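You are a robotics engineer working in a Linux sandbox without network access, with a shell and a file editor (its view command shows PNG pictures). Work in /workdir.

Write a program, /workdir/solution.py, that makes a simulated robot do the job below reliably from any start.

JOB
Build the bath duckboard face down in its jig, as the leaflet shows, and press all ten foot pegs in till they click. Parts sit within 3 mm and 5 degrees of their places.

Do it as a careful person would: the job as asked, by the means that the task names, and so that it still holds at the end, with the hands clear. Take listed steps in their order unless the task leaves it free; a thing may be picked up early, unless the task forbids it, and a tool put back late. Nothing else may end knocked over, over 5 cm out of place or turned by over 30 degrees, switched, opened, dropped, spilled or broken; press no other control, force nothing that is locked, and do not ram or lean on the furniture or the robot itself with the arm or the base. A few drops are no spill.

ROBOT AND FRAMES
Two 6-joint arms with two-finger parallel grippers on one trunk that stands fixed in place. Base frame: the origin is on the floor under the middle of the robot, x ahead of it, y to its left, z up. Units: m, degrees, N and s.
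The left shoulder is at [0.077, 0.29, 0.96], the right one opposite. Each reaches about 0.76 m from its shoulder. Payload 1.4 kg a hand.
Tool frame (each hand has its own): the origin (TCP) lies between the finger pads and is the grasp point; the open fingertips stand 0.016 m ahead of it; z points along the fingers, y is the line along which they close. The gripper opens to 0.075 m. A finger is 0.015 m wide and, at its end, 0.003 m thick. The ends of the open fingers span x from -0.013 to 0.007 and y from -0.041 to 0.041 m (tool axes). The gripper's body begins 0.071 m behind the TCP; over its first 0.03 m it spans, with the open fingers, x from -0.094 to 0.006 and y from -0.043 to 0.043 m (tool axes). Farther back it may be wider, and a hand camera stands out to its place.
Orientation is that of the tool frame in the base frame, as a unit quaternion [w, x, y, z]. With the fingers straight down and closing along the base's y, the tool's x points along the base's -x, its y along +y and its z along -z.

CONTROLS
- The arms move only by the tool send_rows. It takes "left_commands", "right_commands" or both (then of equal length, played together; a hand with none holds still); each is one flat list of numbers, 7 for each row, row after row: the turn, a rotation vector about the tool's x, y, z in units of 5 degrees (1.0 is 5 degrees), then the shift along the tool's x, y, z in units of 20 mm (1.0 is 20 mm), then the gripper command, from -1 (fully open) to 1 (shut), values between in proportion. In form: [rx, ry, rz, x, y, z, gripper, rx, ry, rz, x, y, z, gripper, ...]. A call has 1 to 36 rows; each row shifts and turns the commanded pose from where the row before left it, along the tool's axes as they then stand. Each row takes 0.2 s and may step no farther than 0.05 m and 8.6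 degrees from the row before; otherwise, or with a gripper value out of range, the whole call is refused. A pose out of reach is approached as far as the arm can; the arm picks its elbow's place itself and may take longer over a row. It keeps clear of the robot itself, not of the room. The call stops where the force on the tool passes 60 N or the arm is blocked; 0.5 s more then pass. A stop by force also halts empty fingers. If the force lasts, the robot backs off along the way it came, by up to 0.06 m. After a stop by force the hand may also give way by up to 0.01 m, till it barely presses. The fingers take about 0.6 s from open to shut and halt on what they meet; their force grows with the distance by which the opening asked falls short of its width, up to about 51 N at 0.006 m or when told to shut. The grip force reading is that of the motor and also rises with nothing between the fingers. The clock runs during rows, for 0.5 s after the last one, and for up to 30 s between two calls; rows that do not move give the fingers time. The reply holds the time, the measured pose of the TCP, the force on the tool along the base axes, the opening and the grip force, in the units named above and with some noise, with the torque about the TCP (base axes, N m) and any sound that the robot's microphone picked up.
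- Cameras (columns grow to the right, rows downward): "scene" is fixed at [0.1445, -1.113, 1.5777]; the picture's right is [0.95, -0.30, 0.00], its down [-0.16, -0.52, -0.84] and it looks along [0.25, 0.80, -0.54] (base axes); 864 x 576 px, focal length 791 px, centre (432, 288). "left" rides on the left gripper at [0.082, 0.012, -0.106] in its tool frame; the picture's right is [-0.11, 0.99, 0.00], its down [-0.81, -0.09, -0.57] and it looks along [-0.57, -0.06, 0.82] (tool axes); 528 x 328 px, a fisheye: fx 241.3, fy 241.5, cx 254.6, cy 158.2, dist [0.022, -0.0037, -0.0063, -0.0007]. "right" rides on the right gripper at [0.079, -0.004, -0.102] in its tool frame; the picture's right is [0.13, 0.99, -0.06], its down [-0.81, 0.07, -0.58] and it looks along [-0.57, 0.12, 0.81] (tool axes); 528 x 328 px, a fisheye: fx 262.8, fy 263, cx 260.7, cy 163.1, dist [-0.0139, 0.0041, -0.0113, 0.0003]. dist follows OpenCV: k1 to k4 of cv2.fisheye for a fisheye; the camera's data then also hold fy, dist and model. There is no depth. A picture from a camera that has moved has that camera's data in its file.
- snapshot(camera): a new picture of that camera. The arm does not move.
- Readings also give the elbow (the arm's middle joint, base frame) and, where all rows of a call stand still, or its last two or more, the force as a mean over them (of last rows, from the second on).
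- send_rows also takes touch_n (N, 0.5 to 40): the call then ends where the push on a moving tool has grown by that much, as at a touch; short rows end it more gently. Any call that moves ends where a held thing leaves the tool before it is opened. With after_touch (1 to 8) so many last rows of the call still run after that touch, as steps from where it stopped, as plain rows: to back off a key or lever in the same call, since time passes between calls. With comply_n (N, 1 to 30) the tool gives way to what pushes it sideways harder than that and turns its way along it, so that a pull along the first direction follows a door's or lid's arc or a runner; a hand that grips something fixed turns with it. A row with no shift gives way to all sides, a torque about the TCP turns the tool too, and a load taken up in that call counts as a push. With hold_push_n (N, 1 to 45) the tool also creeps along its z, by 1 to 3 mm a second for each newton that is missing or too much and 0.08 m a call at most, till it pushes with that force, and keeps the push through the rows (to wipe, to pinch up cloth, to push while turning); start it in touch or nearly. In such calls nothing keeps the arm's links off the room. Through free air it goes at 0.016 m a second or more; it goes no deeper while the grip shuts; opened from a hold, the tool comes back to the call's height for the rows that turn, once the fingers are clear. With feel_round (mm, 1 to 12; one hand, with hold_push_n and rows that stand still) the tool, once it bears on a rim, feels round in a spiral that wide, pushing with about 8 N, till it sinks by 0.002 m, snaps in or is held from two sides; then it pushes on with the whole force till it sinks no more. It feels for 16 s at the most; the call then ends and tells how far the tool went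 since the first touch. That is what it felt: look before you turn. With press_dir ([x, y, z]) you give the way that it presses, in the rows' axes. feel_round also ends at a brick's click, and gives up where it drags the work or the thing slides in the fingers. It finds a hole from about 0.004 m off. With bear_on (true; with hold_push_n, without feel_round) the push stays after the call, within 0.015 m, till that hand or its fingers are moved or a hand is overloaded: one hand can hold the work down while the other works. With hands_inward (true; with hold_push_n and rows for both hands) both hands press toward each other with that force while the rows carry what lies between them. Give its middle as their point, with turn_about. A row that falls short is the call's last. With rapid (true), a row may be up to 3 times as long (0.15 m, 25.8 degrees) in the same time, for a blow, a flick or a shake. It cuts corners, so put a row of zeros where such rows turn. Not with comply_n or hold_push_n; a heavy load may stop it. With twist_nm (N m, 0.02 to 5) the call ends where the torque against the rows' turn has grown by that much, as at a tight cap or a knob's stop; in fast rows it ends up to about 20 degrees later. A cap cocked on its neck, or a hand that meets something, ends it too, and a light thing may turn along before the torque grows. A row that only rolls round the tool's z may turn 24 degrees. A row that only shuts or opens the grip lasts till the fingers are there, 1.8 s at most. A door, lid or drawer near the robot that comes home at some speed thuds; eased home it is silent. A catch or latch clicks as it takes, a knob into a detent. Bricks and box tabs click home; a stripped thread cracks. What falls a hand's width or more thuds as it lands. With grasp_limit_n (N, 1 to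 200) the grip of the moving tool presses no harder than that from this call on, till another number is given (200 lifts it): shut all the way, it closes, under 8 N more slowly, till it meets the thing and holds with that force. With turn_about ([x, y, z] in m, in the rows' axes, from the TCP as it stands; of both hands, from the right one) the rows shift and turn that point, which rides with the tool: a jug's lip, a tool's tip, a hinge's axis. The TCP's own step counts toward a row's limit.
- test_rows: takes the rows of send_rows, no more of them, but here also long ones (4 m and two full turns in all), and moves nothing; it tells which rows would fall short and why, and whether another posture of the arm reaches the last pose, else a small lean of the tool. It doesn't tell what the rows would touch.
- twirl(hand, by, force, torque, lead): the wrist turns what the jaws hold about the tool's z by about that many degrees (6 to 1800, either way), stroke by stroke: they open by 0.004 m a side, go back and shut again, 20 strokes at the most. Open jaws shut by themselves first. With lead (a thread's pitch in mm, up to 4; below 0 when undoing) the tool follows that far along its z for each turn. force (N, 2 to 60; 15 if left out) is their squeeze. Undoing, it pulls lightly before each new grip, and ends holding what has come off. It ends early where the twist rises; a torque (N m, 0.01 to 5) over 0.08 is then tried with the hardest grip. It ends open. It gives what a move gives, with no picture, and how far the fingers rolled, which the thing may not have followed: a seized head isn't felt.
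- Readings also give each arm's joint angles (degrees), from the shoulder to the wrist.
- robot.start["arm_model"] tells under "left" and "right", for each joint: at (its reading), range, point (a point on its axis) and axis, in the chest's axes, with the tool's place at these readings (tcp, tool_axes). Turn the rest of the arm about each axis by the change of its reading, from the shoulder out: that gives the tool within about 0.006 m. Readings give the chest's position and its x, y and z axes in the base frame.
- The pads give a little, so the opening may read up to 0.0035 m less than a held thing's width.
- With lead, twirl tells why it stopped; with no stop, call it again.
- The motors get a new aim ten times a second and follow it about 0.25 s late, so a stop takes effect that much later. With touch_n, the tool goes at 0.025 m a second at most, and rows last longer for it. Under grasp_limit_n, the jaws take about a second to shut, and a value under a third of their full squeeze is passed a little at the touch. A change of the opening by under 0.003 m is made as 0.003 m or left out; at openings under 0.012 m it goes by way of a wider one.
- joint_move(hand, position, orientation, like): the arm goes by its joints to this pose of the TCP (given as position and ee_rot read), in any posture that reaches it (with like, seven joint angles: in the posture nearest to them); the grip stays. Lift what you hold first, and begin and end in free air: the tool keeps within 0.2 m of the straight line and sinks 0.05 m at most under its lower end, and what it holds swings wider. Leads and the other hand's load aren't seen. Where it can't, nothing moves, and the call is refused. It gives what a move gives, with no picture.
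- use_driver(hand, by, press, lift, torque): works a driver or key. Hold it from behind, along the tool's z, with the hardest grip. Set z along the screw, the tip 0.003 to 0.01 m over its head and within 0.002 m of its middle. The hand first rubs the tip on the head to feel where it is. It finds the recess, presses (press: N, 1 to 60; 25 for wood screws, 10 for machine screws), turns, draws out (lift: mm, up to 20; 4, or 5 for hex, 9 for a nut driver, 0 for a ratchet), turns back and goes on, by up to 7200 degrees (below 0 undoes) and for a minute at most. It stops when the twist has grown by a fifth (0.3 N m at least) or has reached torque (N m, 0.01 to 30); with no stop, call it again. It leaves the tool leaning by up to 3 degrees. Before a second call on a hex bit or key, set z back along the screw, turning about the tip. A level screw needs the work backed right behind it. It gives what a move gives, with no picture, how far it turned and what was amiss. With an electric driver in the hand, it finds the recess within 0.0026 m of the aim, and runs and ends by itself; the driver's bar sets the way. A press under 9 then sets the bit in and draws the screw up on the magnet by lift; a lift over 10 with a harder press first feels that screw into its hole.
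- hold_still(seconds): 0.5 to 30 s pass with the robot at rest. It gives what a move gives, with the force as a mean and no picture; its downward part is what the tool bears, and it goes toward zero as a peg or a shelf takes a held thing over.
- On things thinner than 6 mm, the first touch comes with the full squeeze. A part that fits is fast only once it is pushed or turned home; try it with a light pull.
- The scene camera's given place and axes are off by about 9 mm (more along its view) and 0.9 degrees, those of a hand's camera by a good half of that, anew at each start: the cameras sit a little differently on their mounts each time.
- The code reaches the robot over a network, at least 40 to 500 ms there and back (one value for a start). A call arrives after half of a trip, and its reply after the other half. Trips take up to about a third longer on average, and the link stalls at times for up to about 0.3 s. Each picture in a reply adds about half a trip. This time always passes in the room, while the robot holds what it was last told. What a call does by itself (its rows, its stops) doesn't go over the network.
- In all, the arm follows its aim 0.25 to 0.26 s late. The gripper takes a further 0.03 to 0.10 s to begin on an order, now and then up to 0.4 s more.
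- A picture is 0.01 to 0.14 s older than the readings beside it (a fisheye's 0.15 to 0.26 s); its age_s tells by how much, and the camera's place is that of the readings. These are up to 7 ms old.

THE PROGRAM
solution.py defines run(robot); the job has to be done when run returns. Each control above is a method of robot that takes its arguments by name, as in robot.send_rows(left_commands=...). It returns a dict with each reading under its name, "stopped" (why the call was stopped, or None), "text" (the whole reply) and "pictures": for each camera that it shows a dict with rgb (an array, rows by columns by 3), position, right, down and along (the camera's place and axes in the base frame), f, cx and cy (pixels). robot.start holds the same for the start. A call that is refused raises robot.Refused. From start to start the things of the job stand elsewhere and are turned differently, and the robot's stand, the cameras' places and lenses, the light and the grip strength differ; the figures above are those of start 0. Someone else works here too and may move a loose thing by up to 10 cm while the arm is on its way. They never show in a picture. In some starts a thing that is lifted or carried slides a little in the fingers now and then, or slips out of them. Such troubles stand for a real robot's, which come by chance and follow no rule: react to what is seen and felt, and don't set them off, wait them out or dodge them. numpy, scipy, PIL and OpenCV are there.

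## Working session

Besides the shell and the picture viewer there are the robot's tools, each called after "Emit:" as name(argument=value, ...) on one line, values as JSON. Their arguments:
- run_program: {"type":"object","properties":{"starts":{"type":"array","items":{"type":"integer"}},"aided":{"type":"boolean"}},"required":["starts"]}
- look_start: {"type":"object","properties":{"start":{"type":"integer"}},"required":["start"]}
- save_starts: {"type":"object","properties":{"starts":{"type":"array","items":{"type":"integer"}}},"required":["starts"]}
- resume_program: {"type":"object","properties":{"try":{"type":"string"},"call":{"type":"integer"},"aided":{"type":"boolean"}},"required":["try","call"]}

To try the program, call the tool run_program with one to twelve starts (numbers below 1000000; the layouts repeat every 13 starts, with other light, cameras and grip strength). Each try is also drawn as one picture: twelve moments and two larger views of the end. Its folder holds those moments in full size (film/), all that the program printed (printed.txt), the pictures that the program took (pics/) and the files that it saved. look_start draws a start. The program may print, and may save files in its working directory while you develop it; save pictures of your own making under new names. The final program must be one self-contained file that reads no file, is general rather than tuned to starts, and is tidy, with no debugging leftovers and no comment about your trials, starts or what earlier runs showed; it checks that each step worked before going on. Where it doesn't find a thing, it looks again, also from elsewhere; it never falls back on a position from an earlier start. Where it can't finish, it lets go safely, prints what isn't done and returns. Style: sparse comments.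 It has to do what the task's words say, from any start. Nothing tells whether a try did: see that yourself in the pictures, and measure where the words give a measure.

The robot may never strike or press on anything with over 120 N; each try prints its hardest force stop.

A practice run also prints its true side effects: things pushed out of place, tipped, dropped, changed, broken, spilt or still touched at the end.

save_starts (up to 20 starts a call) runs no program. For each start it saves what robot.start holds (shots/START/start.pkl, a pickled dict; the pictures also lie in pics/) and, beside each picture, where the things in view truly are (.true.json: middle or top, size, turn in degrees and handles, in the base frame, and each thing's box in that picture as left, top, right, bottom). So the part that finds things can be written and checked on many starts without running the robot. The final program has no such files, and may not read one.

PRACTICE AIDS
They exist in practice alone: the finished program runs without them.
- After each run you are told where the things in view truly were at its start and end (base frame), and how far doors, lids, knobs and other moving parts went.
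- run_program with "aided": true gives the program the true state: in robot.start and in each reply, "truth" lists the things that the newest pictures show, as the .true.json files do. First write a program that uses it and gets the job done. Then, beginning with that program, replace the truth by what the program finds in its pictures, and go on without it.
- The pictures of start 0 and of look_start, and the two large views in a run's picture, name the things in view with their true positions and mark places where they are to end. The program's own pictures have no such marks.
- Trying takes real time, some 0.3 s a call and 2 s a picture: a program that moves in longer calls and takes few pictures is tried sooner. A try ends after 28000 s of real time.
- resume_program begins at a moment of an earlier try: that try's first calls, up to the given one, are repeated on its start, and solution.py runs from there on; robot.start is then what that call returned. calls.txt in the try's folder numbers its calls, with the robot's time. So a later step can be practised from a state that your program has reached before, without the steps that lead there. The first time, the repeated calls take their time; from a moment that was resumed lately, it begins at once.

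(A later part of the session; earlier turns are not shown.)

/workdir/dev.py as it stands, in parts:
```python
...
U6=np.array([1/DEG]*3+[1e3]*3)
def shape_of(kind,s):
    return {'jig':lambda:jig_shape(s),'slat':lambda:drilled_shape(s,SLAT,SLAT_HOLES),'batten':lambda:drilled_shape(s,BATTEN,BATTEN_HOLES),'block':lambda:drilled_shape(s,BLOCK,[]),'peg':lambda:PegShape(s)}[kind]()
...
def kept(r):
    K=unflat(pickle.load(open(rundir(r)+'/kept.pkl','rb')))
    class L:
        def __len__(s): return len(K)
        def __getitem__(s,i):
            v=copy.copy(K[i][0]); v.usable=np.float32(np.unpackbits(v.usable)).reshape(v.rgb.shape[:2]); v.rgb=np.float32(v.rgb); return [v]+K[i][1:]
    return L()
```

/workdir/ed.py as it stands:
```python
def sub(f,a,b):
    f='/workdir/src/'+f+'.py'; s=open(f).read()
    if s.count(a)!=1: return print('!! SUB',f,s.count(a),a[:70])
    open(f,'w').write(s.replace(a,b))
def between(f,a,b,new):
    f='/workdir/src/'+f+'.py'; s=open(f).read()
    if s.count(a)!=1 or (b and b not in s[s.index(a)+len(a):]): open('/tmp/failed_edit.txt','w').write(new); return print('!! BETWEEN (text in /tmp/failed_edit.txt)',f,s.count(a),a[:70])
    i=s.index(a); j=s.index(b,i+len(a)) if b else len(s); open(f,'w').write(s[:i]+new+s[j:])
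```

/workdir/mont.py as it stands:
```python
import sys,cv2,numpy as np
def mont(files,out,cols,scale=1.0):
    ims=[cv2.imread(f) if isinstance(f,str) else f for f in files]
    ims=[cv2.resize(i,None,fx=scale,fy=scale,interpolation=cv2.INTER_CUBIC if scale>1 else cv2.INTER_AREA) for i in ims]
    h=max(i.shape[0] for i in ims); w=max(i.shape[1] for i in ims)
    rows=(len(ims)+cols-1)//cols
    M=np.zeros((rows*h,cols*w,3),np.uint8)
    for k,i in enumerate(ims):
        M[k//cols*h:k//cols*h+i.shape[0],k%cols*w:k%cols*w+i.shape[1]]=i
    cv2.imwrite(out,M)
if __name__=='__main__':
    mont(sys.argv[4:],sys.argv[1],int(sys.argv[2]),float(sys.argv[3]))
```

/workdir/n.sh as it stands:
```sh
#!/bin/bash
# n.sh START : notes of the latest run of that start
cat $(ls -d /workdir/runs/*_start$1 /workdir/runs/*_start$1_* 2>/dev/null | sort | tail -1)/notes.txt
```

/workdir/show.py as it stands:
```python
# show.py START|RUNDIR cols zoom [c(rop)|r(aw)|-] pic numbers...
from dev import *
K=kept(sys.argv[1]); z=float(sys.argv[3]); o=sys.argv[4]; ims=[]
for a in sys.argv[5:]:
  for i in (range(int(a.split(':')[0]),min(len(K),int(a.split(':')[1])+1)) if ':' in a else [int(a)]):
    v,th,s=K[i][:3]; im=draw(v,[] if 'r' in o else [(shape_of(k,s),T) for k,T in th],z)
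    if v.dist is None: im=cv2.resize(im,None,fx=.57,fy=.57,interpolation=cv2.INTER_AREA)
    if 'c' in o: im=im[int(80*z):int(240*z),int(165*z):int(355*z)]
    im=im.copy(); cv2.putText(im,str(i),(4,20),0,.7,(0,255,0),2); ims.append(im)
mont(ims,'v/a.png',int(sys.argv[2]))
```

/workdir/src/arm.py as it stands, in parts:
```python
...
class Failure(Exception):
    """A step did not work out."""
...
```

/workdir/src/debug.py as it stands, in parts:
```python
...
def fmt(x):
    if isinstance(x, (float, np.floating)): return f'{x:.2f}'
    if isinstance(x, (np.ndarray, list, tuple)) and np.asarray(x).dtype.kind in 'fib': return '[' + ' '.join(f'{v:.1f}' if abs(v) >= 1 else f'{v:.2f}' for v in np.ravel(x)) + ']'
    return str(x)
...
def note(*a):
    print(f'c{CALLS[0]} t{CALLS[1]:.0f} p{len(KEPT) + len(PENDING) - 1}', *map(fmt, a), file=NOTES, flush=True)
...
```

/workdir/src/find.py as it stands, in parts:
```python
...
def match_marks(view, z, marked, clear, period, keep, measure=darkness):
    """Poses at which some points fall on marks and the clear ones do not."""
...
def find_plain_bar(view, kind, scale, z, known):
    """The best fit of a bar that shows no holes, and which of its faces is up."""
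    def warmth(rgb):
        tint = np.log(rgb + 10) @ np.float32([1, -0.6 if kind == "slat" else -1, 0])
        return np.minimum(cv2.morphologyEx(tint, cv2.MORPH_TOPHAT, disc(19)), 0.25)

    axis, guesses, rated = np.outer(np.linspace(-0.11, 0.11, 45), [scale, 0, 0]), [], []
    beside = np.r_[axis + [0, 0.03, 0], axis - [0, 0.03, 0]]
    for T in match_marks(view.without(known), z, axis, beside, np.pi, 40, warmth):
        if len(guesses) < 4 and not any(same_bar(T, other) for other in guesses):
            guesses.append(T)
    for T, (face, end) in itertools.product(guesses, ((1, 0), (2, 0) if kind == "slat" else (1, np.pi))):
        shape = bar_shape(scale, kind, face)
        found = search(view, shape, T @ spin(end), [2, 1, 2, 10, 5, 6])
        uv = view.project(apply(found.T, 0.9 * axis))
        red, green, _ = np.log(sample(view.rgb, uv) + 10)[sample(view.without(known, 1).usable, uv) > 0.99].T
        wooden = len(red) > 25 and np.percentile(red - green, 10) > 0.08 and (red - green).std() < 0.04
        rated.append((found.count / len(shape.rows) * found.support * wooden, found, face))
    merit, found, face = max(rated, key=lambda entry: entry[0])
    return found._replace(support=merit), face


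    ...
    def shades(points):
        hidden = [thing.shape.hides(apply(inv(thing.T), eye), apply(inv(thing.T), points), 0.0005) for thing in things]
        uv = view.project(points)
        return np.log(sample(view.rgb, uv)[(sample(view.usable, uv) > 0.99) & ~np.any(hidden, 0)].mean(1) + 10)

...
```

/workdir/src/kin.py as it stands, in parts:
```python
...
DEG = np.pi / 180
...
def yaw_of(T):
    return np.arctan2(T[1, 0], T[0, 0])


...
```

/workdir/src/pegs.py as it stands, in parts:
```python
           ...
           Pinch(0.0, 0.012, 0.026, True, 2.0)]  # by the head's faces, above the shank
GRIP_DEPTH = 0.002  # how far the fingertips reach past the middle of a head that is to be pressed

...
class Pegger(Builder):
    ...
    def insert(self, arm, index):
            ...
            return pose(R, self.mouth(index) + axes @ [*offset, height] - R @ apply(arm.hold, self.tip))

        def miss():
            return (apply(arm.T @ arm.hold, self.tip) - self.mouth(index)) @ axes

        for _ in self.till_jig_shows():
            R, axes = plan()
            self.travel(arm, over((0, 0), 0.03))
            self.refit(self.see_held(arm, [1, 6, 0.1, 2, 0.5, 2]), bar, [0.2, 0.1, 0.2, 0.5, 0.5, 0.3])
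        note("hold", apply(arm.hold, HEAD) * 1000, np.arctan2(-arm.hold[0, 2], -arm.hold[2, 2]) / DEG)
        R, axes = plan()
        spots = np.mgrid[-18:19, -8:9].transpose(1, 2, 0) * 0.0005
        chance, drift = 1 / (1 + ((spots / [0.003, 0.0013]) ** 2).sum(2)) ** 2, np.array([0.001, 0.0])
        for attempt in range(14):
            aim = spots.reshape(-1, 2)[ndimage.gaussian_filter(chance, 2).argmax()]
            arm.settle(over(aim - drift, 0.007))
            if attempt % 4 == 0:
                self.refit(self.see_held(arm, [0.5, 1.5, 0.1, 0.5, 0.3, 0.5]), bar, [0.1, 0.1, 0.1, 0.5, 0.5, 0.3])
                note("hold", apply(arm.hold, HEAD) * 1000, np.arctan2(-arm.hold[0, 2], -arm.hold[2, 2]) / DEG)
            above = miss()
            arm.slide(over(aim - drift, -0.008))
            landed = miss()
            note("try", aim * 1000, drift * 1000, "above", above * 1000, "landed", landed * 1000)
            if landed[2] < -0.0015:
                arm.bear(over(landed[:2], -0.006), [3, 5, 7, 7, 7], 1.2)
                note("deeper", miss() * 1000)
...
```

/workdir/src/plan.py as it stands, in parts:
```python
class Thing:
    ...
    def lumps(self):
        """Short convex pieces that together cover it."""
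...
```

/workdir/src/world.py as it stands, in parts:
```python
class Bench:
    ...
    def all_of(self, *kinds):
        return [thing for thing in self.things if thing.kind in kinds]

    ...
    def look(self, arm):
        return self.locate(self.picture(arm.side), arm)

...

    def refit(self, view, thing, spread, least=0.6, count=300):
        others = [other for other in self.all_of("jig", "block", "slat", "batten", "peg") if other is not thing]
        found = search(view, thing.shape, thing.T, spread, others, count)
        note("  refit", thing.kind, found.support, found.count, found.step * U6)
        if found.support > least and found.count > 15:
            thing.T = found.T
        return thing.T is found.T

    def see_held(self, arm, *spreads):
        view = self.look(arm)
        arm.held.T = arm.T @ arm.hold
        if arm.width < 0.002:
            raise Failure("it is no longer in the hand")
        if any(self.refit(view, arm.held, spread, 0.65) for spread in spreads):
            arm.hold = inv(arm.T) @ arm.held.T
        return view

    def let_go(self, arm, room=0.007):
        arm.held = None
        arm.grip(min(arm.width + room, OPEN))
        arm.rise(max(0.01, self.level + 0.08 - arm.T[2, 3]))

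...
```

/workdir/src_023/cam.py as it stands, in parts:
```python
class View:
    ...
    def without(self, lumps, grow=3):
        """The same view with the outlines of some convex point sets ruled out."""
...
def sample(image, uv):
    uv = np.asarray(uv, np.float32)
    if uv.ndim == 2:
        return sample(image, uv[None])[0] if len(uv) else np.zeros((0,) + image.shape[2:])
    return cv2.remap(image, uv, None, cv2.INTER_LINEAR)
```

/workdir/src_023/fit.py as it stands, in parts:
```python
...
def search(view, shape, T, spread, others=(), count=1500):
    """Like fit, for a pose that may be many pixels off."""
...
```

Emit:
resume_program(try="039_start118", call=238)

```text
start 118: the program ran to its end; ended at 799 s after 0 calls; force stops 0; side effects: none; picture: runs/040_start118/film.png
truly, at the start (base frame, m): duckboard jig middle [0.559, -0.022, 0.755], turned 5.0 degrees; cypress slat middle [0.572, 0.154, 0.747], turned 175.0 degrees; cypress slat middle [0.56, 0.217, 0.747], turned -178.0 degrees; cypress slat middle [0.57, 0.28, 0.747], turned 1.0 degrees; cypress slat middle [0.571, 0.349, 0.747], turned 177.0 degrees; cypress slat middle [0.574, 0.393, 0.747], turned 178.0 degrees; notched batten middle [0.549, -0.164, 0.749], turned 93.0 degrees; notched batten middle [0.556, -0.234, 0.749], turned 96.0 degrees; foot peg middle [0.458, -0.279, 0.76], turned 37.0 degrees; foot peg middle [0.457, -0.323, 0.76], turned -92.0 degrees; foot peg middle [0.455, -0.367, 0.76], turned -35.0 degrees; foot peg middle [0.502, -0.28, 0.76], turned 60.0 degrees; foot peg middle [0.5, -0.324, 0.76], turned -176.0 degrees; foot peg middle [0.499, -0.368, 0.76], turned 89.0 degrees; foot peg middle [0.628, -0.397, 0.749], turned -9.0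 degrees; foot peg middle [0.613, -0.321, 0.749], turned -91.0 degrees
truly, at the end (base frame, m): duckboard jig middle [0.559, -0.022, 0.755], turned 5.0 degrees; cypress slat middle [0.559, -0.022, 0.757], turned -175.0 degrees; cypress slat middle [0.563, -0.061, 0.757], turned -174.0 degrees; cypress slat middle [0.567, -0.1, 0.757], turned -175.0 degrees; cypress slat middle [0.555, 0.017, 0.757], turned -175.0 degrees; cypress slat middle [0.283, 0.0, 0.74], turned 90.0 degrees; notched batten middle [0.549, -0.164, 0.749], turned 93.0 degrees; notched batten middle [0.333, -0.004, 0.745], turned -179.0 degrees; foot peg middle [0.458, -0.279, 0.76], turned 37.0 degrees; foot peg middle [0.457, -0.323, 0.76], turned -92.0 degrees; foot peg middle [0.455, -0.367, 0.76], turned -35.0 degrees; foot peg middle [0.502, -0.28, 0.76], turned 60.0 degrees; foot peg middle [0.5, -0.324, 0.76], turned -176.0 degrees; foot peg middle [0.499, -0.368, 0.76], turned 89.0 degrees; foot peg middle [0.628, -0.398, 0.749], turned -98.0 degrees; foot peg middle [0.613, -0.321, 0.749], turned -179.0 degrees
urned87.pkl")
  File "solution.py", line 2022, in restore
    if robot: robot.start = {'pictures': {c: dict(json.load(open(os.path.dirname(path) + f'/pics/000_{c}.json')), rgb=cv2.imread(os.path.dirname(path) + f'/pics/000_{c}.png')[..., ::-1]) for c in ('scene', 'left', 'right')}}
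                                                            ~~~~^^^^^^^^^^^^^^^^^^^^^^^^^^^^^^^^^^^^^^^^^^^^^^^
FileNotFoundError: [Errno 2] No such file or directory: '/workdir/runs/039_start118/pics/000_scene.json'
```

```bash
cd /workdir && ./n.sh 118 | grep -v -E " jig | slack |at grasp" | cut -c1-110 | grep -v -E "refit (slat|batten) (0.9|1.0|0.8)"; grep -E "^c2(4[0-9]|5[0-9]) " runs/036_start117/notes.txt | grep -v -E " jig | slack " | cut -c1-150
```

```text
c0 t0 p-1 Traceback (most recent call last):
  File "solution.py", line 2029, in run
    try: inner(Spy(robot))
         ~~~~~^^^^^^^^^^^^
  File "solution.py", line 1959, in run
    job = restore(robot, "/workdir/runs/039_start118/turned87.pkl")
  File "solution.py", line 2022, in restore
    if robot: robot.start = {'pictures': {c: dict(json.load(open(os.path.dirname(path) + f'/pics/000_{c}.json'
                                                            ~~~~^^^^^^^^^^^^^^^^^^^^^^^^^^^^^^^^^^^^^^^^^^^^^^
FileNotFoundError: [Errno 2] No such file or directory: '/workdir/runs/039_start118/pics/000_scene.json'

c0 t0 p-1 real 0.00 cpu 0.00
c240 t815 p76 at grasp [-0.06 0.21 -0.30 0.20 0.13 0.28] dz -0.11
c241 t817 p76 closed 14.80
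c241 t817 p76 hold [5.8 0.00 13.6] 56.55
c242 t820 p76 put 0.00 tilt 56.55 lean 0.00 q [27.5 62.1 66.4 -6.3 -1.1 -0.49]
c245 t829 p77   refit peg 0.72 28 [0.04 11.7 -0.00 -0.53 0.23 -1.2]
c245 t829 p77   refit batten 0.96 23 [-0.00 0.05 0.09 -0.48 0.45 -0.28]
c245 t829 p77 hold [7.6 0.23 12.9] 68.20
c245 t829 p77 put 0.03 tilt 68.20 lean 0.00 q [21.0 63.2 74.0 -24.2 27.6 -13.7]
c247 t836 p78   refit peg 0.54 21 [-0.07 -0.16 -0.00 0.04 -0.14 0.07]
c247 t836 p78   refit batten 0.73 30 [0.02 0.02 -0.00 -0.00 0.06 0.19]
c247 t836 p78 hold [7.6 0.23 12.9] 68.20
c248 t838 p78 try [0.00 0.00] [1.0 0.00] above [0.52 1.0 9.3] landed [0.61 1.6 -3.3]
c249 t840 p78 deeper [-0.39 0.68 -6.2]
c250 t844 p78 push 15 [-0.47 2.4 8.4] [-5.9 -0.49 17.2]  0
c251 t848 p78 push 19 [0.02 3.0 6.8] [-7.6 -0.76 20.0]  0
c252 t852 p78 push 22 [-0.07 2.0 5.9] [-2.0 -0.50 17.5]  0
c253 t856 p78 push 24 [-0.22 2.2 6.2] [-3.4 -0.48 17.1]  0
c254 t860 p78 push 24 [0.63 3.8 6.7] [-5.7 1.4 18.5]  0
c255 t864 p78 push 27 [0.62 2.0 6.5] [-4.7 0.25 18.9]  0
c256 t868 p78 push 27 [0.95 4.4 6.5] [-6.6 -0.95 18.4]  0
c257 t872 p78 push 31 [0.87 3.3 6.5] [-6.8 0.12 19.2]  0
c258 t876 p78 eased [3.7 3.9 16.7]
c259 t876 p79   refit peg 1.00 34 [-0.50 -13.9 -0.00 2.0 -0.14 2.6]
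c259 t876 p79 FAILED the peg is not in its hole 14.80
```

```bash
cd /workdir && cp runs/036_start118/pics/000_* runs/039_start118/pics/ && python show.py 036_start117 3 3 c 77 78 79
```

```text
(no output)
```

Emit:
resume_program(try="039_start118", call=238)

```text
start 118: the program ran to its end; ended at 967 s after 43 calls; force stops 0; side effects: none; picture: runs/041_start118/film.png
truly, at the start (base frame, m): duckboard jig middle [0.559, -0.022, 0.755], turned 5.0 degrees; cypress slat middle [0.572, 0.154, 0.747], turned 175.0 degrees; cypress slat middle [0.56, 0.217, 0.747], turned -178.0 degrees; cypress slat middle [0.57, 0.28, 0.747], turned 1.0 degrees; cypress slat middle [0.571, 0.349, 0.747], turned 177.0 degrees; cypress slat middle [0.574, 0.393, 0.747], turned 178.0 degrees; notched batten middle [0.549, -0.164, 0.749], turned 93.0 degrees; notched batten middle [0.556, -0.234, 0.749], turned 96.0 degrees; foot peg middle [0.458, -0.279, 0.76], turned 37.0 degrees; foot peg middle [0.457, -0.323, 0.76], turned -92.0 degrees; foot peg middle [0.455, -0.367, 0.76], turned -35.0 degrees; foot peg middle [0.502, -0.28, 0.76], turned 60.0 degrees; foot peg middle [0.5, -0.324, 0.76], turned -176.0 degrees; foot peg middle [0.499, -0.368, 0.76], turned 89.0 degrees; foot peg middle [0.628, -0.397, 0.749], turned -9.0 degrees; foot peg middle [0.613, -0.321, 0.749], turned -91.0 degrees
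truly, at the end (base frame, m): duckboard jig middle [0.559, -0.022, 0.755], turned 5.0 degrees; cypress slat middle [0.559, -0.022, 0.757], turned -175.0 degrees; cypress slat middle [0.563, -0.061, 0.757], turned -174.0 degrees; cypress slat middle [0.567, -0.1, 0.757], turned -175.0 degrees; cypress slat middle [0.555, 0.017, 0.757], turned -175.0 degrees; cypress slat middle [0.283, 0.0, 0.74], turned 90.0 degrees; notched batten middle [0.549, -0.164, 0.749], turned 93.0 degrees; notched batten middle [0.333, -0.004, 0.745], turned -179.0 degrees; foot peg middle [0.458, -0.279, 0.76], turned 37.0 degrees; foot peg middle [0.457, -0.323, 0.76], turned -92.0 degrees; foot peg middle [0.455, -0.367, 0.76], turned -35.0 degrees; foot peg middle [0.502, -0.28, 0.76], turned 60.0 degrees; foot peg middle [0.5, -0.324, 0.76], turned -176.0 degrees; foot peg middle [0.499, -0.368, 0.76], turned 89.0 degrees; foot peg middle [0.628, -0.398, 0.749], turned -98.0 degrees; foot peg middle [0.613, -0.321, 0.749], turned -179.0 degrees
Traceback (most recent call last):
  File "solution.py", line 2029, in run
    try: inner(Spy(robot))
         ~~~~~^^^^^^^^^^^^
  File "solution.py", line 1961, in run
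    job.lay_all("slat")
    ~~~~~~~~~~~^^^^^^^^
  File "solution.py", line 1597, in lay_all
    self.survey(kind)
    ~~~~~~~~~~~^^^^^^
  File "solution.py", line 1375, in survey
    raise Failure(f"no {kind} was found")
<run_path>.Failure: no slat was found
```

```bash
cd /workdir && ./n.sh 118 | grep -v -E " jig | slack |at grasp" | cut -c1-110 | grep -v -E "refit (slat|batten) (0.9|1.0|0.8)"
```

```text
c1 t0 p0 found batten [548.8 -162.8 754.3] 2.45 1.00
c1 t0 p0 plain slat 2 1.00 [280.7 -3.7 754.8] 89.66
c4 t810 p1 plain slat 2 0.03 [264.7 -80.9 760.7] 72.22
c6 t819 p2 plain slat 2 1.00 [280.7 -3.6 754.5] 89.67
c9 t831 p3 plain slat 2 0.02 [280.7 86.9 746.5] 71.63
c13 t852 p4 plain slat 1 0.00 [395.0 70.0 762.4] 42.07
c15 t858 p5 plain slat 2 0.59 [753.8 -39.5 757.8] 87.97
c17 t864 p6 plain slat 1 0.26 [452.5 345.4 761.5] 87.98
c21 t885 p7 plain slat 2 0.36 [554.1 -131.8 761.2] 5.10
c23 t891 p8 plain slat 2 0.52 [575.2 -129.9 762.0] 5.21
c25 t897 p9 plain slat 2 0.35 [809.5 -32.9 761.8] 40.91
c29 t915 p10 plain slat 1 0.00 [527.2 83.1 759.8] 5.14
c31 t922 p11 plain slat 1 0.00 [673.4 558.3 773.7] 53.21
c33 t928 p12 plain slat 1 0.00 [552.6 572.6 753.2] 25.54
c37 t943 p13 plain slat 2 0.29 [540.7 -133.3 763.0] 5.23
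c39 t950 p14 plain slat 1 0.58 [575.2 -130.2 757.8] 4.94
c41 t958 p15 plain slat 2 0.37 [564.1 -131.2 778.2] 5.17
c43 t966 p16 plain slat 2 0.28 [158.0 -312.9 770.9] 87.96
c43 t966 p16 Traceback (most recent call last):
  File "solution.py", line 2029, in run
    try: inner(Spy(robot))
         ~~~~~^^^^^^^^^^^^
  File "solution.py", line 1961, in run
    job.lay_all("slat")
    ~~~~~~~~~~~^^^^^^^^
  File "solution.py", line 1597, in lay_all
    self.survey(kind)
    ~~~~~~~~~~~^^^^^^
  File "solution.py", line 1375, in survey
    raise Failure(f"no {kind} was found")
<run_path>.Failure: no slat was found

c43 t966 p16 real 141.40 cpu 15.39
```

View /workdir/v/a.png

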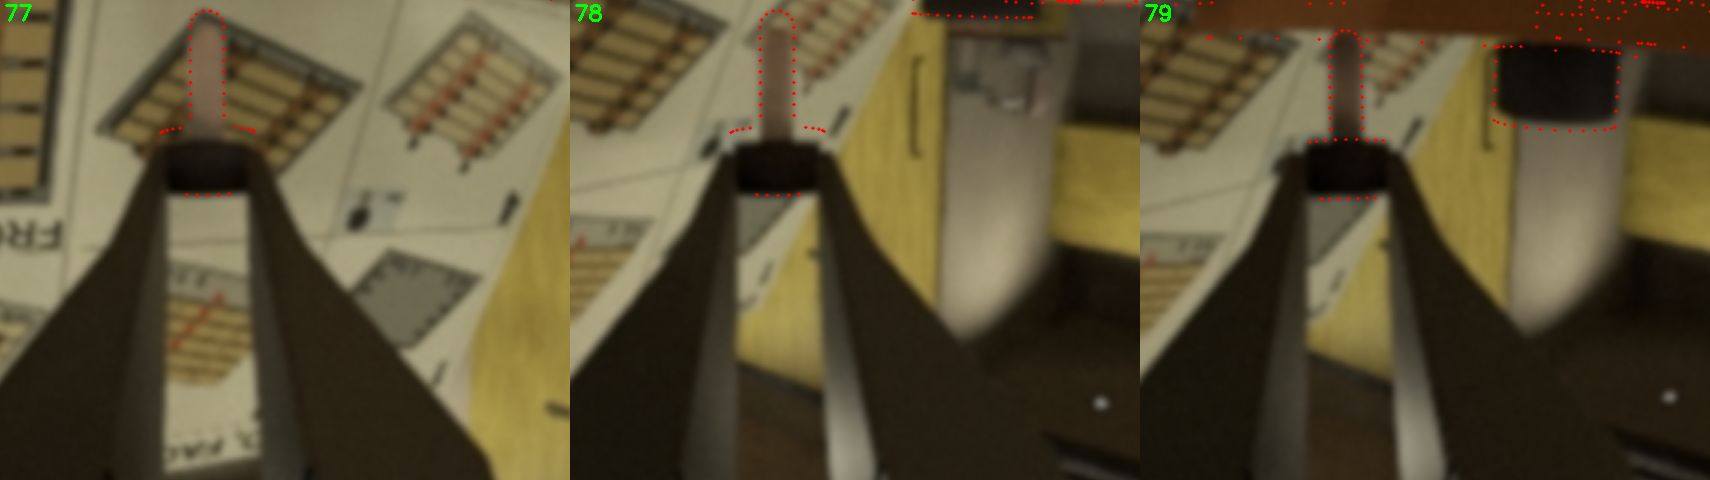

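```bash
cd /workdir && python show.py 041_start118 3 1 r 1 10 13
```

```text
(no output)
```

View /workdir/v/a.png

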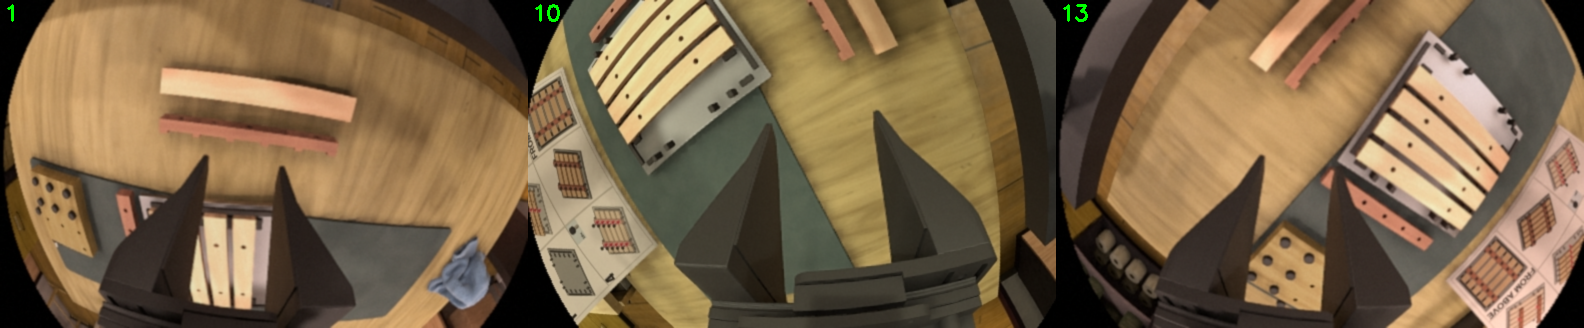

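```bash
cd /workdir && python - <<'EOF'
from ed import *
sub('find','''        red, green, _ = np.log(sample(view.rgb, uv) + 10)[sample(view.without(known, 1).usable, uv) > 0.99].T
        wooden = len(red) > 25 and np.percentile(red - green, 10) > 0.08 and (red - green).std() < 0.04
''','''        shades = np.log(sample(view.rgb, uv) + 10)[sample(elsewhere.usable, uv) > 0.99]
        wooden = len(shades) > 25 and np.median(shades @ [1, 0, -1]) > 0.15 and np.percentile(np.abs(np.diff(shades.T)), 90) < 0.08
''')
sub('find','''    beside = np.r_[axis + [0, 0.03, 0], axis - [0, 0.03, 0]]
    for T in match_marks(view.without(known), z,''','''    beside, elsewhere = np.r_[axis + [0, 0.03, 0], axis - [0, 0.03, 0]], view.without(known, 1)
    for T in match_marks(elsewhere, z,''')
between('world','    def see_held(','    def let_go(','''    def see_held(self, arm, *spreads):
        """Corrects the held thing's place in the fingers; a wider spread counts only if it fits much better."""
        view, least = self.look(arm), 0.65
        if arm.width < 0.002:
            raise Failure("it is no longer in the hand")
        arm.held.T = arm.T @ arm.hold
        for spread in spreads:
            if least < 1:
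                least = max(least, self.refit(view, arm.held, spread, least) + 0.15)
        arm.hold = inv(arm.T) @ arm.held.T
        return view

''')
between('world','    def refit(','    def see_held(','''    def refit(self, view, thing, spread, least=0.6, count=300):
        """Corrects a thing's pose if it shows well enough; returns the fit's support, or else 0."""
        others = [other for other in self.all_of("jig", "block", "slat", "batten", "peg") if other is not thing]
        found = search(view, thing.shape, thing.T, spread, others, count)
        note("  refit", thing.kind, found.support, found.count, found.step * U6)
        if found.support <= least or found.count <= 15:
            return 0
        thing.T = found.T
        return found.support

''')
sub('pegs','self.see_held(arm, [0.5, 1.5, 0.1, 0.5, 0.3, 0.5])','self.see_held(arm, [0.5, 1.5, 0.1, 0.5, 0.3, 0.5], PINCHED)')
sub('pegs','self.see_held(arm, [1, 6, 0.1, 2, 0.5, 2])','self.see_held(arm, PINCHED)')
sub('pegs','GRIP_DEPTH = ','PINCHED = [1, 6, 0.1, 2, 0.5, 2]\nGRIP_DEPTH = ')
EOF
cat > t37.py <<'EOF'
from dev import *
for r,I in (('039_start118',(4,9,10,14,15,16,0)),('041_start118',(1,3,4,5,8,13,14))):
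  K=kept(r)
  for i in I:
    v,things,s,level,_=K[i]; out=[]
    for kind in ('slat','batten'):
        known=[l for k,T in things if k in (kind,'batten','block') and T[0,3]>0.4 for l in Thing(k,shape_of(k,s),T).lumps()]
        f,face=find_plain_bar(v,kind,s,level+0.02,known)
        out+=[kind,face,fmt(f.support),f.count,fmt(f.T[:3,3]*1000),fmt(yaw_of(f.T)/DEG)]
    print(i,*out)
EOF
python t37.py;  grep -E "^c(3[6-9][0-9]|4[0-9][0-9]|5[0-7][0-9]) " runs/036_start119/notes.txt | grep -E "found|HOP|laid|FAIL|routes|closed" | cut -c1-130
```

```text
4 slat 1 0.75 81 [330.2 7.3 758.8] 90.35 batten 1 0.93 88 [332.1 -2.5 757.2] 90.35
9 slat 1 0.66 66 [281.9 -43.1 765.7] 89.77 batten 1 1.00 94 [332.0 -2.6 756.6] 90.39
10 slat 1 1.00 100 [282.4 1.3 762.0] 89.70 batten 1 1.00 94 [331.2 -5.3 759.9] 90.19
14 slat 2 0.76 41 [282.2 1.4 746.4] 89.87 batten 1 0.96 92 [332.1 -2.6 755.9] 90.35
15 slat 2 1.00 54 [280.6 -3.8 754.9] 89.66 batten 1 1.00 94 [331.1 -5.4 760.4] 90.22
16 slat 2 0.55 40 [550.1 58.2 755.2] 5.00 batten 1 0.27 48 [562.2 -44.5 763.3] 5.30
0 slat 1 0.44 66 [543.6 -144.1 753.3] 4.98 batten 1 0.54 69 [178.9 447.6 760.6] 89.62
1 slat 2 1.00 54 [280.2 0.60 747.0] 89.85 batten 1 0.38 58 [315.3 -2.3 749.4] -89.63
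3 slat 2 1.00 54 [280.9 0.21 747.4] 89.83 batten 1 0.90 89 [330.1 -3.3 758.2] 90.32
4 slat 1 0.00 43 [577.2 -120.7 756.7] 5.17 batten 1 0.25 44 [579.7 -83.6 760.9] 5.25
5 slat 2 0.56 37 [750.7 -57.4 761.0] 88.00 batten 1 0.59 72 [752.4 130.7 760.3] 87.93
8 slat 2 0.14 20 [449.0 -142.6 757.1] 104.04 batten 1 0.00 48 [566.0 -123.4 760.7] 5.09
13 slat 2 0.35 31 [568.9 -130.9 761.7] 5.25 batten 1 0.65 61 [333.0 -2.4 762.8] 90.23
14 slat 2 0.31 30 [157.5 -314.8 771.2] 89.61 batten 1 0.00 63 [595.6 -125.1 746.5] 5.07
c365 t1117 p92 routes [10.8 10.1 11.4]
c365 t1117 p92 HOP L [520.2 -457.7 750.6] right tilt 20.00 lean 0.00 open 32.00 lay-by
c370 t1139 p93 closed 13.80
c373 t1151 p93 laid [-0.43 2.6 0.22] [289.6 82.7 743.7] [0.26 0.97 -0.01]
c380 t1173 p94 found peg L [289.6 80.4 744.1] [0.28 0.96 0.06] 0.91 53
c380 t1173 p94 routes [10.8 11.4 8.4]
c380 t1173 p94 HOP L [420.6 -498.8 750.6] right tilt -5.00 lean 0.00 open 32.00 lay-by
c386 t1206 p95 closed 16.20
c390 t1221 p95 laid [-0.27 2.7 14.2] [289.9 82.9 757.6] [0.26 0.97 0.01]
c397 t1242 p96 routes [10.8]
c397 t1242 p96 HOP L [522.6 -393.8 750.8] right tilt 20.00 lean 0.00 open 32.00 lay-by
c404 t1272 p97 closed 14.30
c408 t1288 p97 laid [0.15 2.0 0.77] [290.1 -78.2 744.3] [-0.00 -1.00 0.00]
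c413 t1299 p98 found peg L [286.0 -80.3 747.6] [0.01 -1.00 -0.03] 0.93 51
c413 t1299 p98 routes [6.1]
c413 t1299 p98 HOP L [286.0 -75.3 747.8] right tilt -35.00 lean 0.00 open 32.00 9
c418 t1320 p99 closed 14.30
c446 t1395 p107 found peg L [291.8 98.2 748.0] [-0.41 0.91 -0.07] 0.89 50
c451 t1418 p109 found peg L [291.8 98.1 748.0] [-0.41 0.91 -0.06] 0.89 50
c465 t1482 p113 found peg L [299.3 85.4 748.4] [0.61 0.79 0.06] 0.89 49
c467 t1492 p114 found peg L [291.3 98.4 749.1] [-0.40 0.91 0.10] 0.77 43
c467 t1492 p114 routes [9.6]
c467 t1492 p114 HOP L [293.3 93.9 748.6] left tilt -34.61 lean 8.00 open 32.00 2
c469 t1506 p115 FAILED the peg is not where it was 31.90
c473 t1516 p116 found peg L [292.5 99.2 747.3] [-0.56 0.83 -0.02] 0.77 43
c473 t1516 p116 routes [7.5]
c473 t1516 p116 HOP L [295.3 95.1 747.4] right tilt -35.00 lean 0.00 open 32.00 3
c477 t1541 p117 FAILED the peg is not where it was 32.90
c489 t1586 p120 found peg L [628.3 -195.5 775.7] [-0.06 -1.00 -0.01] 0.78 36
c493 t1600 p122 found peg L [291.8 98.0 748.1] [-0.41 0.91 -0.06] 0.89 50
c498 t1624 p124 found peg L [291.8 98.0 748.0] [-0.41 0.91 -0.07] 0.88 49
c503 t1646 p126 found peg L [293.6 84.1 748.2] [0.40 0.90 -0.16] 0.84 47
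c507 t1662 p128 found peg L [289.3 97.2 747.9] [-0.05 1.00 0.03] 0.89 49
c548 t1800 p145 found peg L [291.8 98.0 748.0] [-0.41 0.91 -0.06] 0.89 50
c553 t1824 p147 found peg L [291.8 98.0 747.9] [-0.40 0.91 -0.06] 0.88 49
c558 t1847 p149 found peg L [293.4 84.8 746.8] [0.48 0.88 -0.04] 0.80 45
c560 t1855 p150 found peg L [294.0 99.9 748.4] [-0.73 0.66 0.17] 0.80 45
c560 t1855 p150 routes [14.7]
c560 t1855 p150 HOP L [297.6 96.6 747.5] right tilt 0.00 lean 0.00 open 32.00 lay-by
c567 t1888 p151 closed 16.70
c571 t1901 p151 laid [-1.7 -0.10 7.6] [288.3 -80.4 750.8] [-0.00 -1.00 0.01]
c576 t1911 p152 found peg L [288.1 -86.5 745.8] [-0.39 -0.90 -0.18] 0.90 54
c576 t1911 p152 routes [5.1]
c576 t1911 p152 HOP L [290.1 -82.0 746.7] right tilt -30.00 lean 0.00 open 32.00 3
```

```bash
cd /workdir && wc -l src/*.py && cat build.sh
```

```text
   128 src/arm.py
   101 src/belief.py
    55 src/cam.py
    70 src/debug.py
   254 src/find.py
    85 src/fit.py
   322 src/job.py
   132 src/kin.py
    22 src/main.py
    61 src/old_fit.py
    80 src/old_pegs.py
   388 src/old_top.py
   350 src/pegs.py
    90 src/plan.py
   152 src/shapes.py
   292 src/world.py
    12 src/x1.py
    38 src/x10.py
    12 src/x11.py
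    31 src/x12.py
    29 src/x13.py
    32 src/x14.py
    46 src/x15.py
    20 src/x16.py
    81 src/x17.py
    81 src/x18.py
    47 src/x19.py
    31 src/x2.py
    19 src/x20.py
     7 src/x21.py
    21 src/x3.py
    21 src/x4.py
    18 src/x5.py
    16 src/x6.py
    21 src/x7.py
    49 src/x8.py
    15 src/x9.py
    47 src/x_probe.py
  3276 total
#!/bin/bash
# build.sh [extra]: development build (with notes); see final.sh for the clean one
cd /workdir; cat src/{kin,cam,shapes,fit,find,belief,arm,plan,world,job,pegs}.py $1 src/debug.py > solution.py; python -c "import ast;ast.parse(open('solution.py').read())"
```

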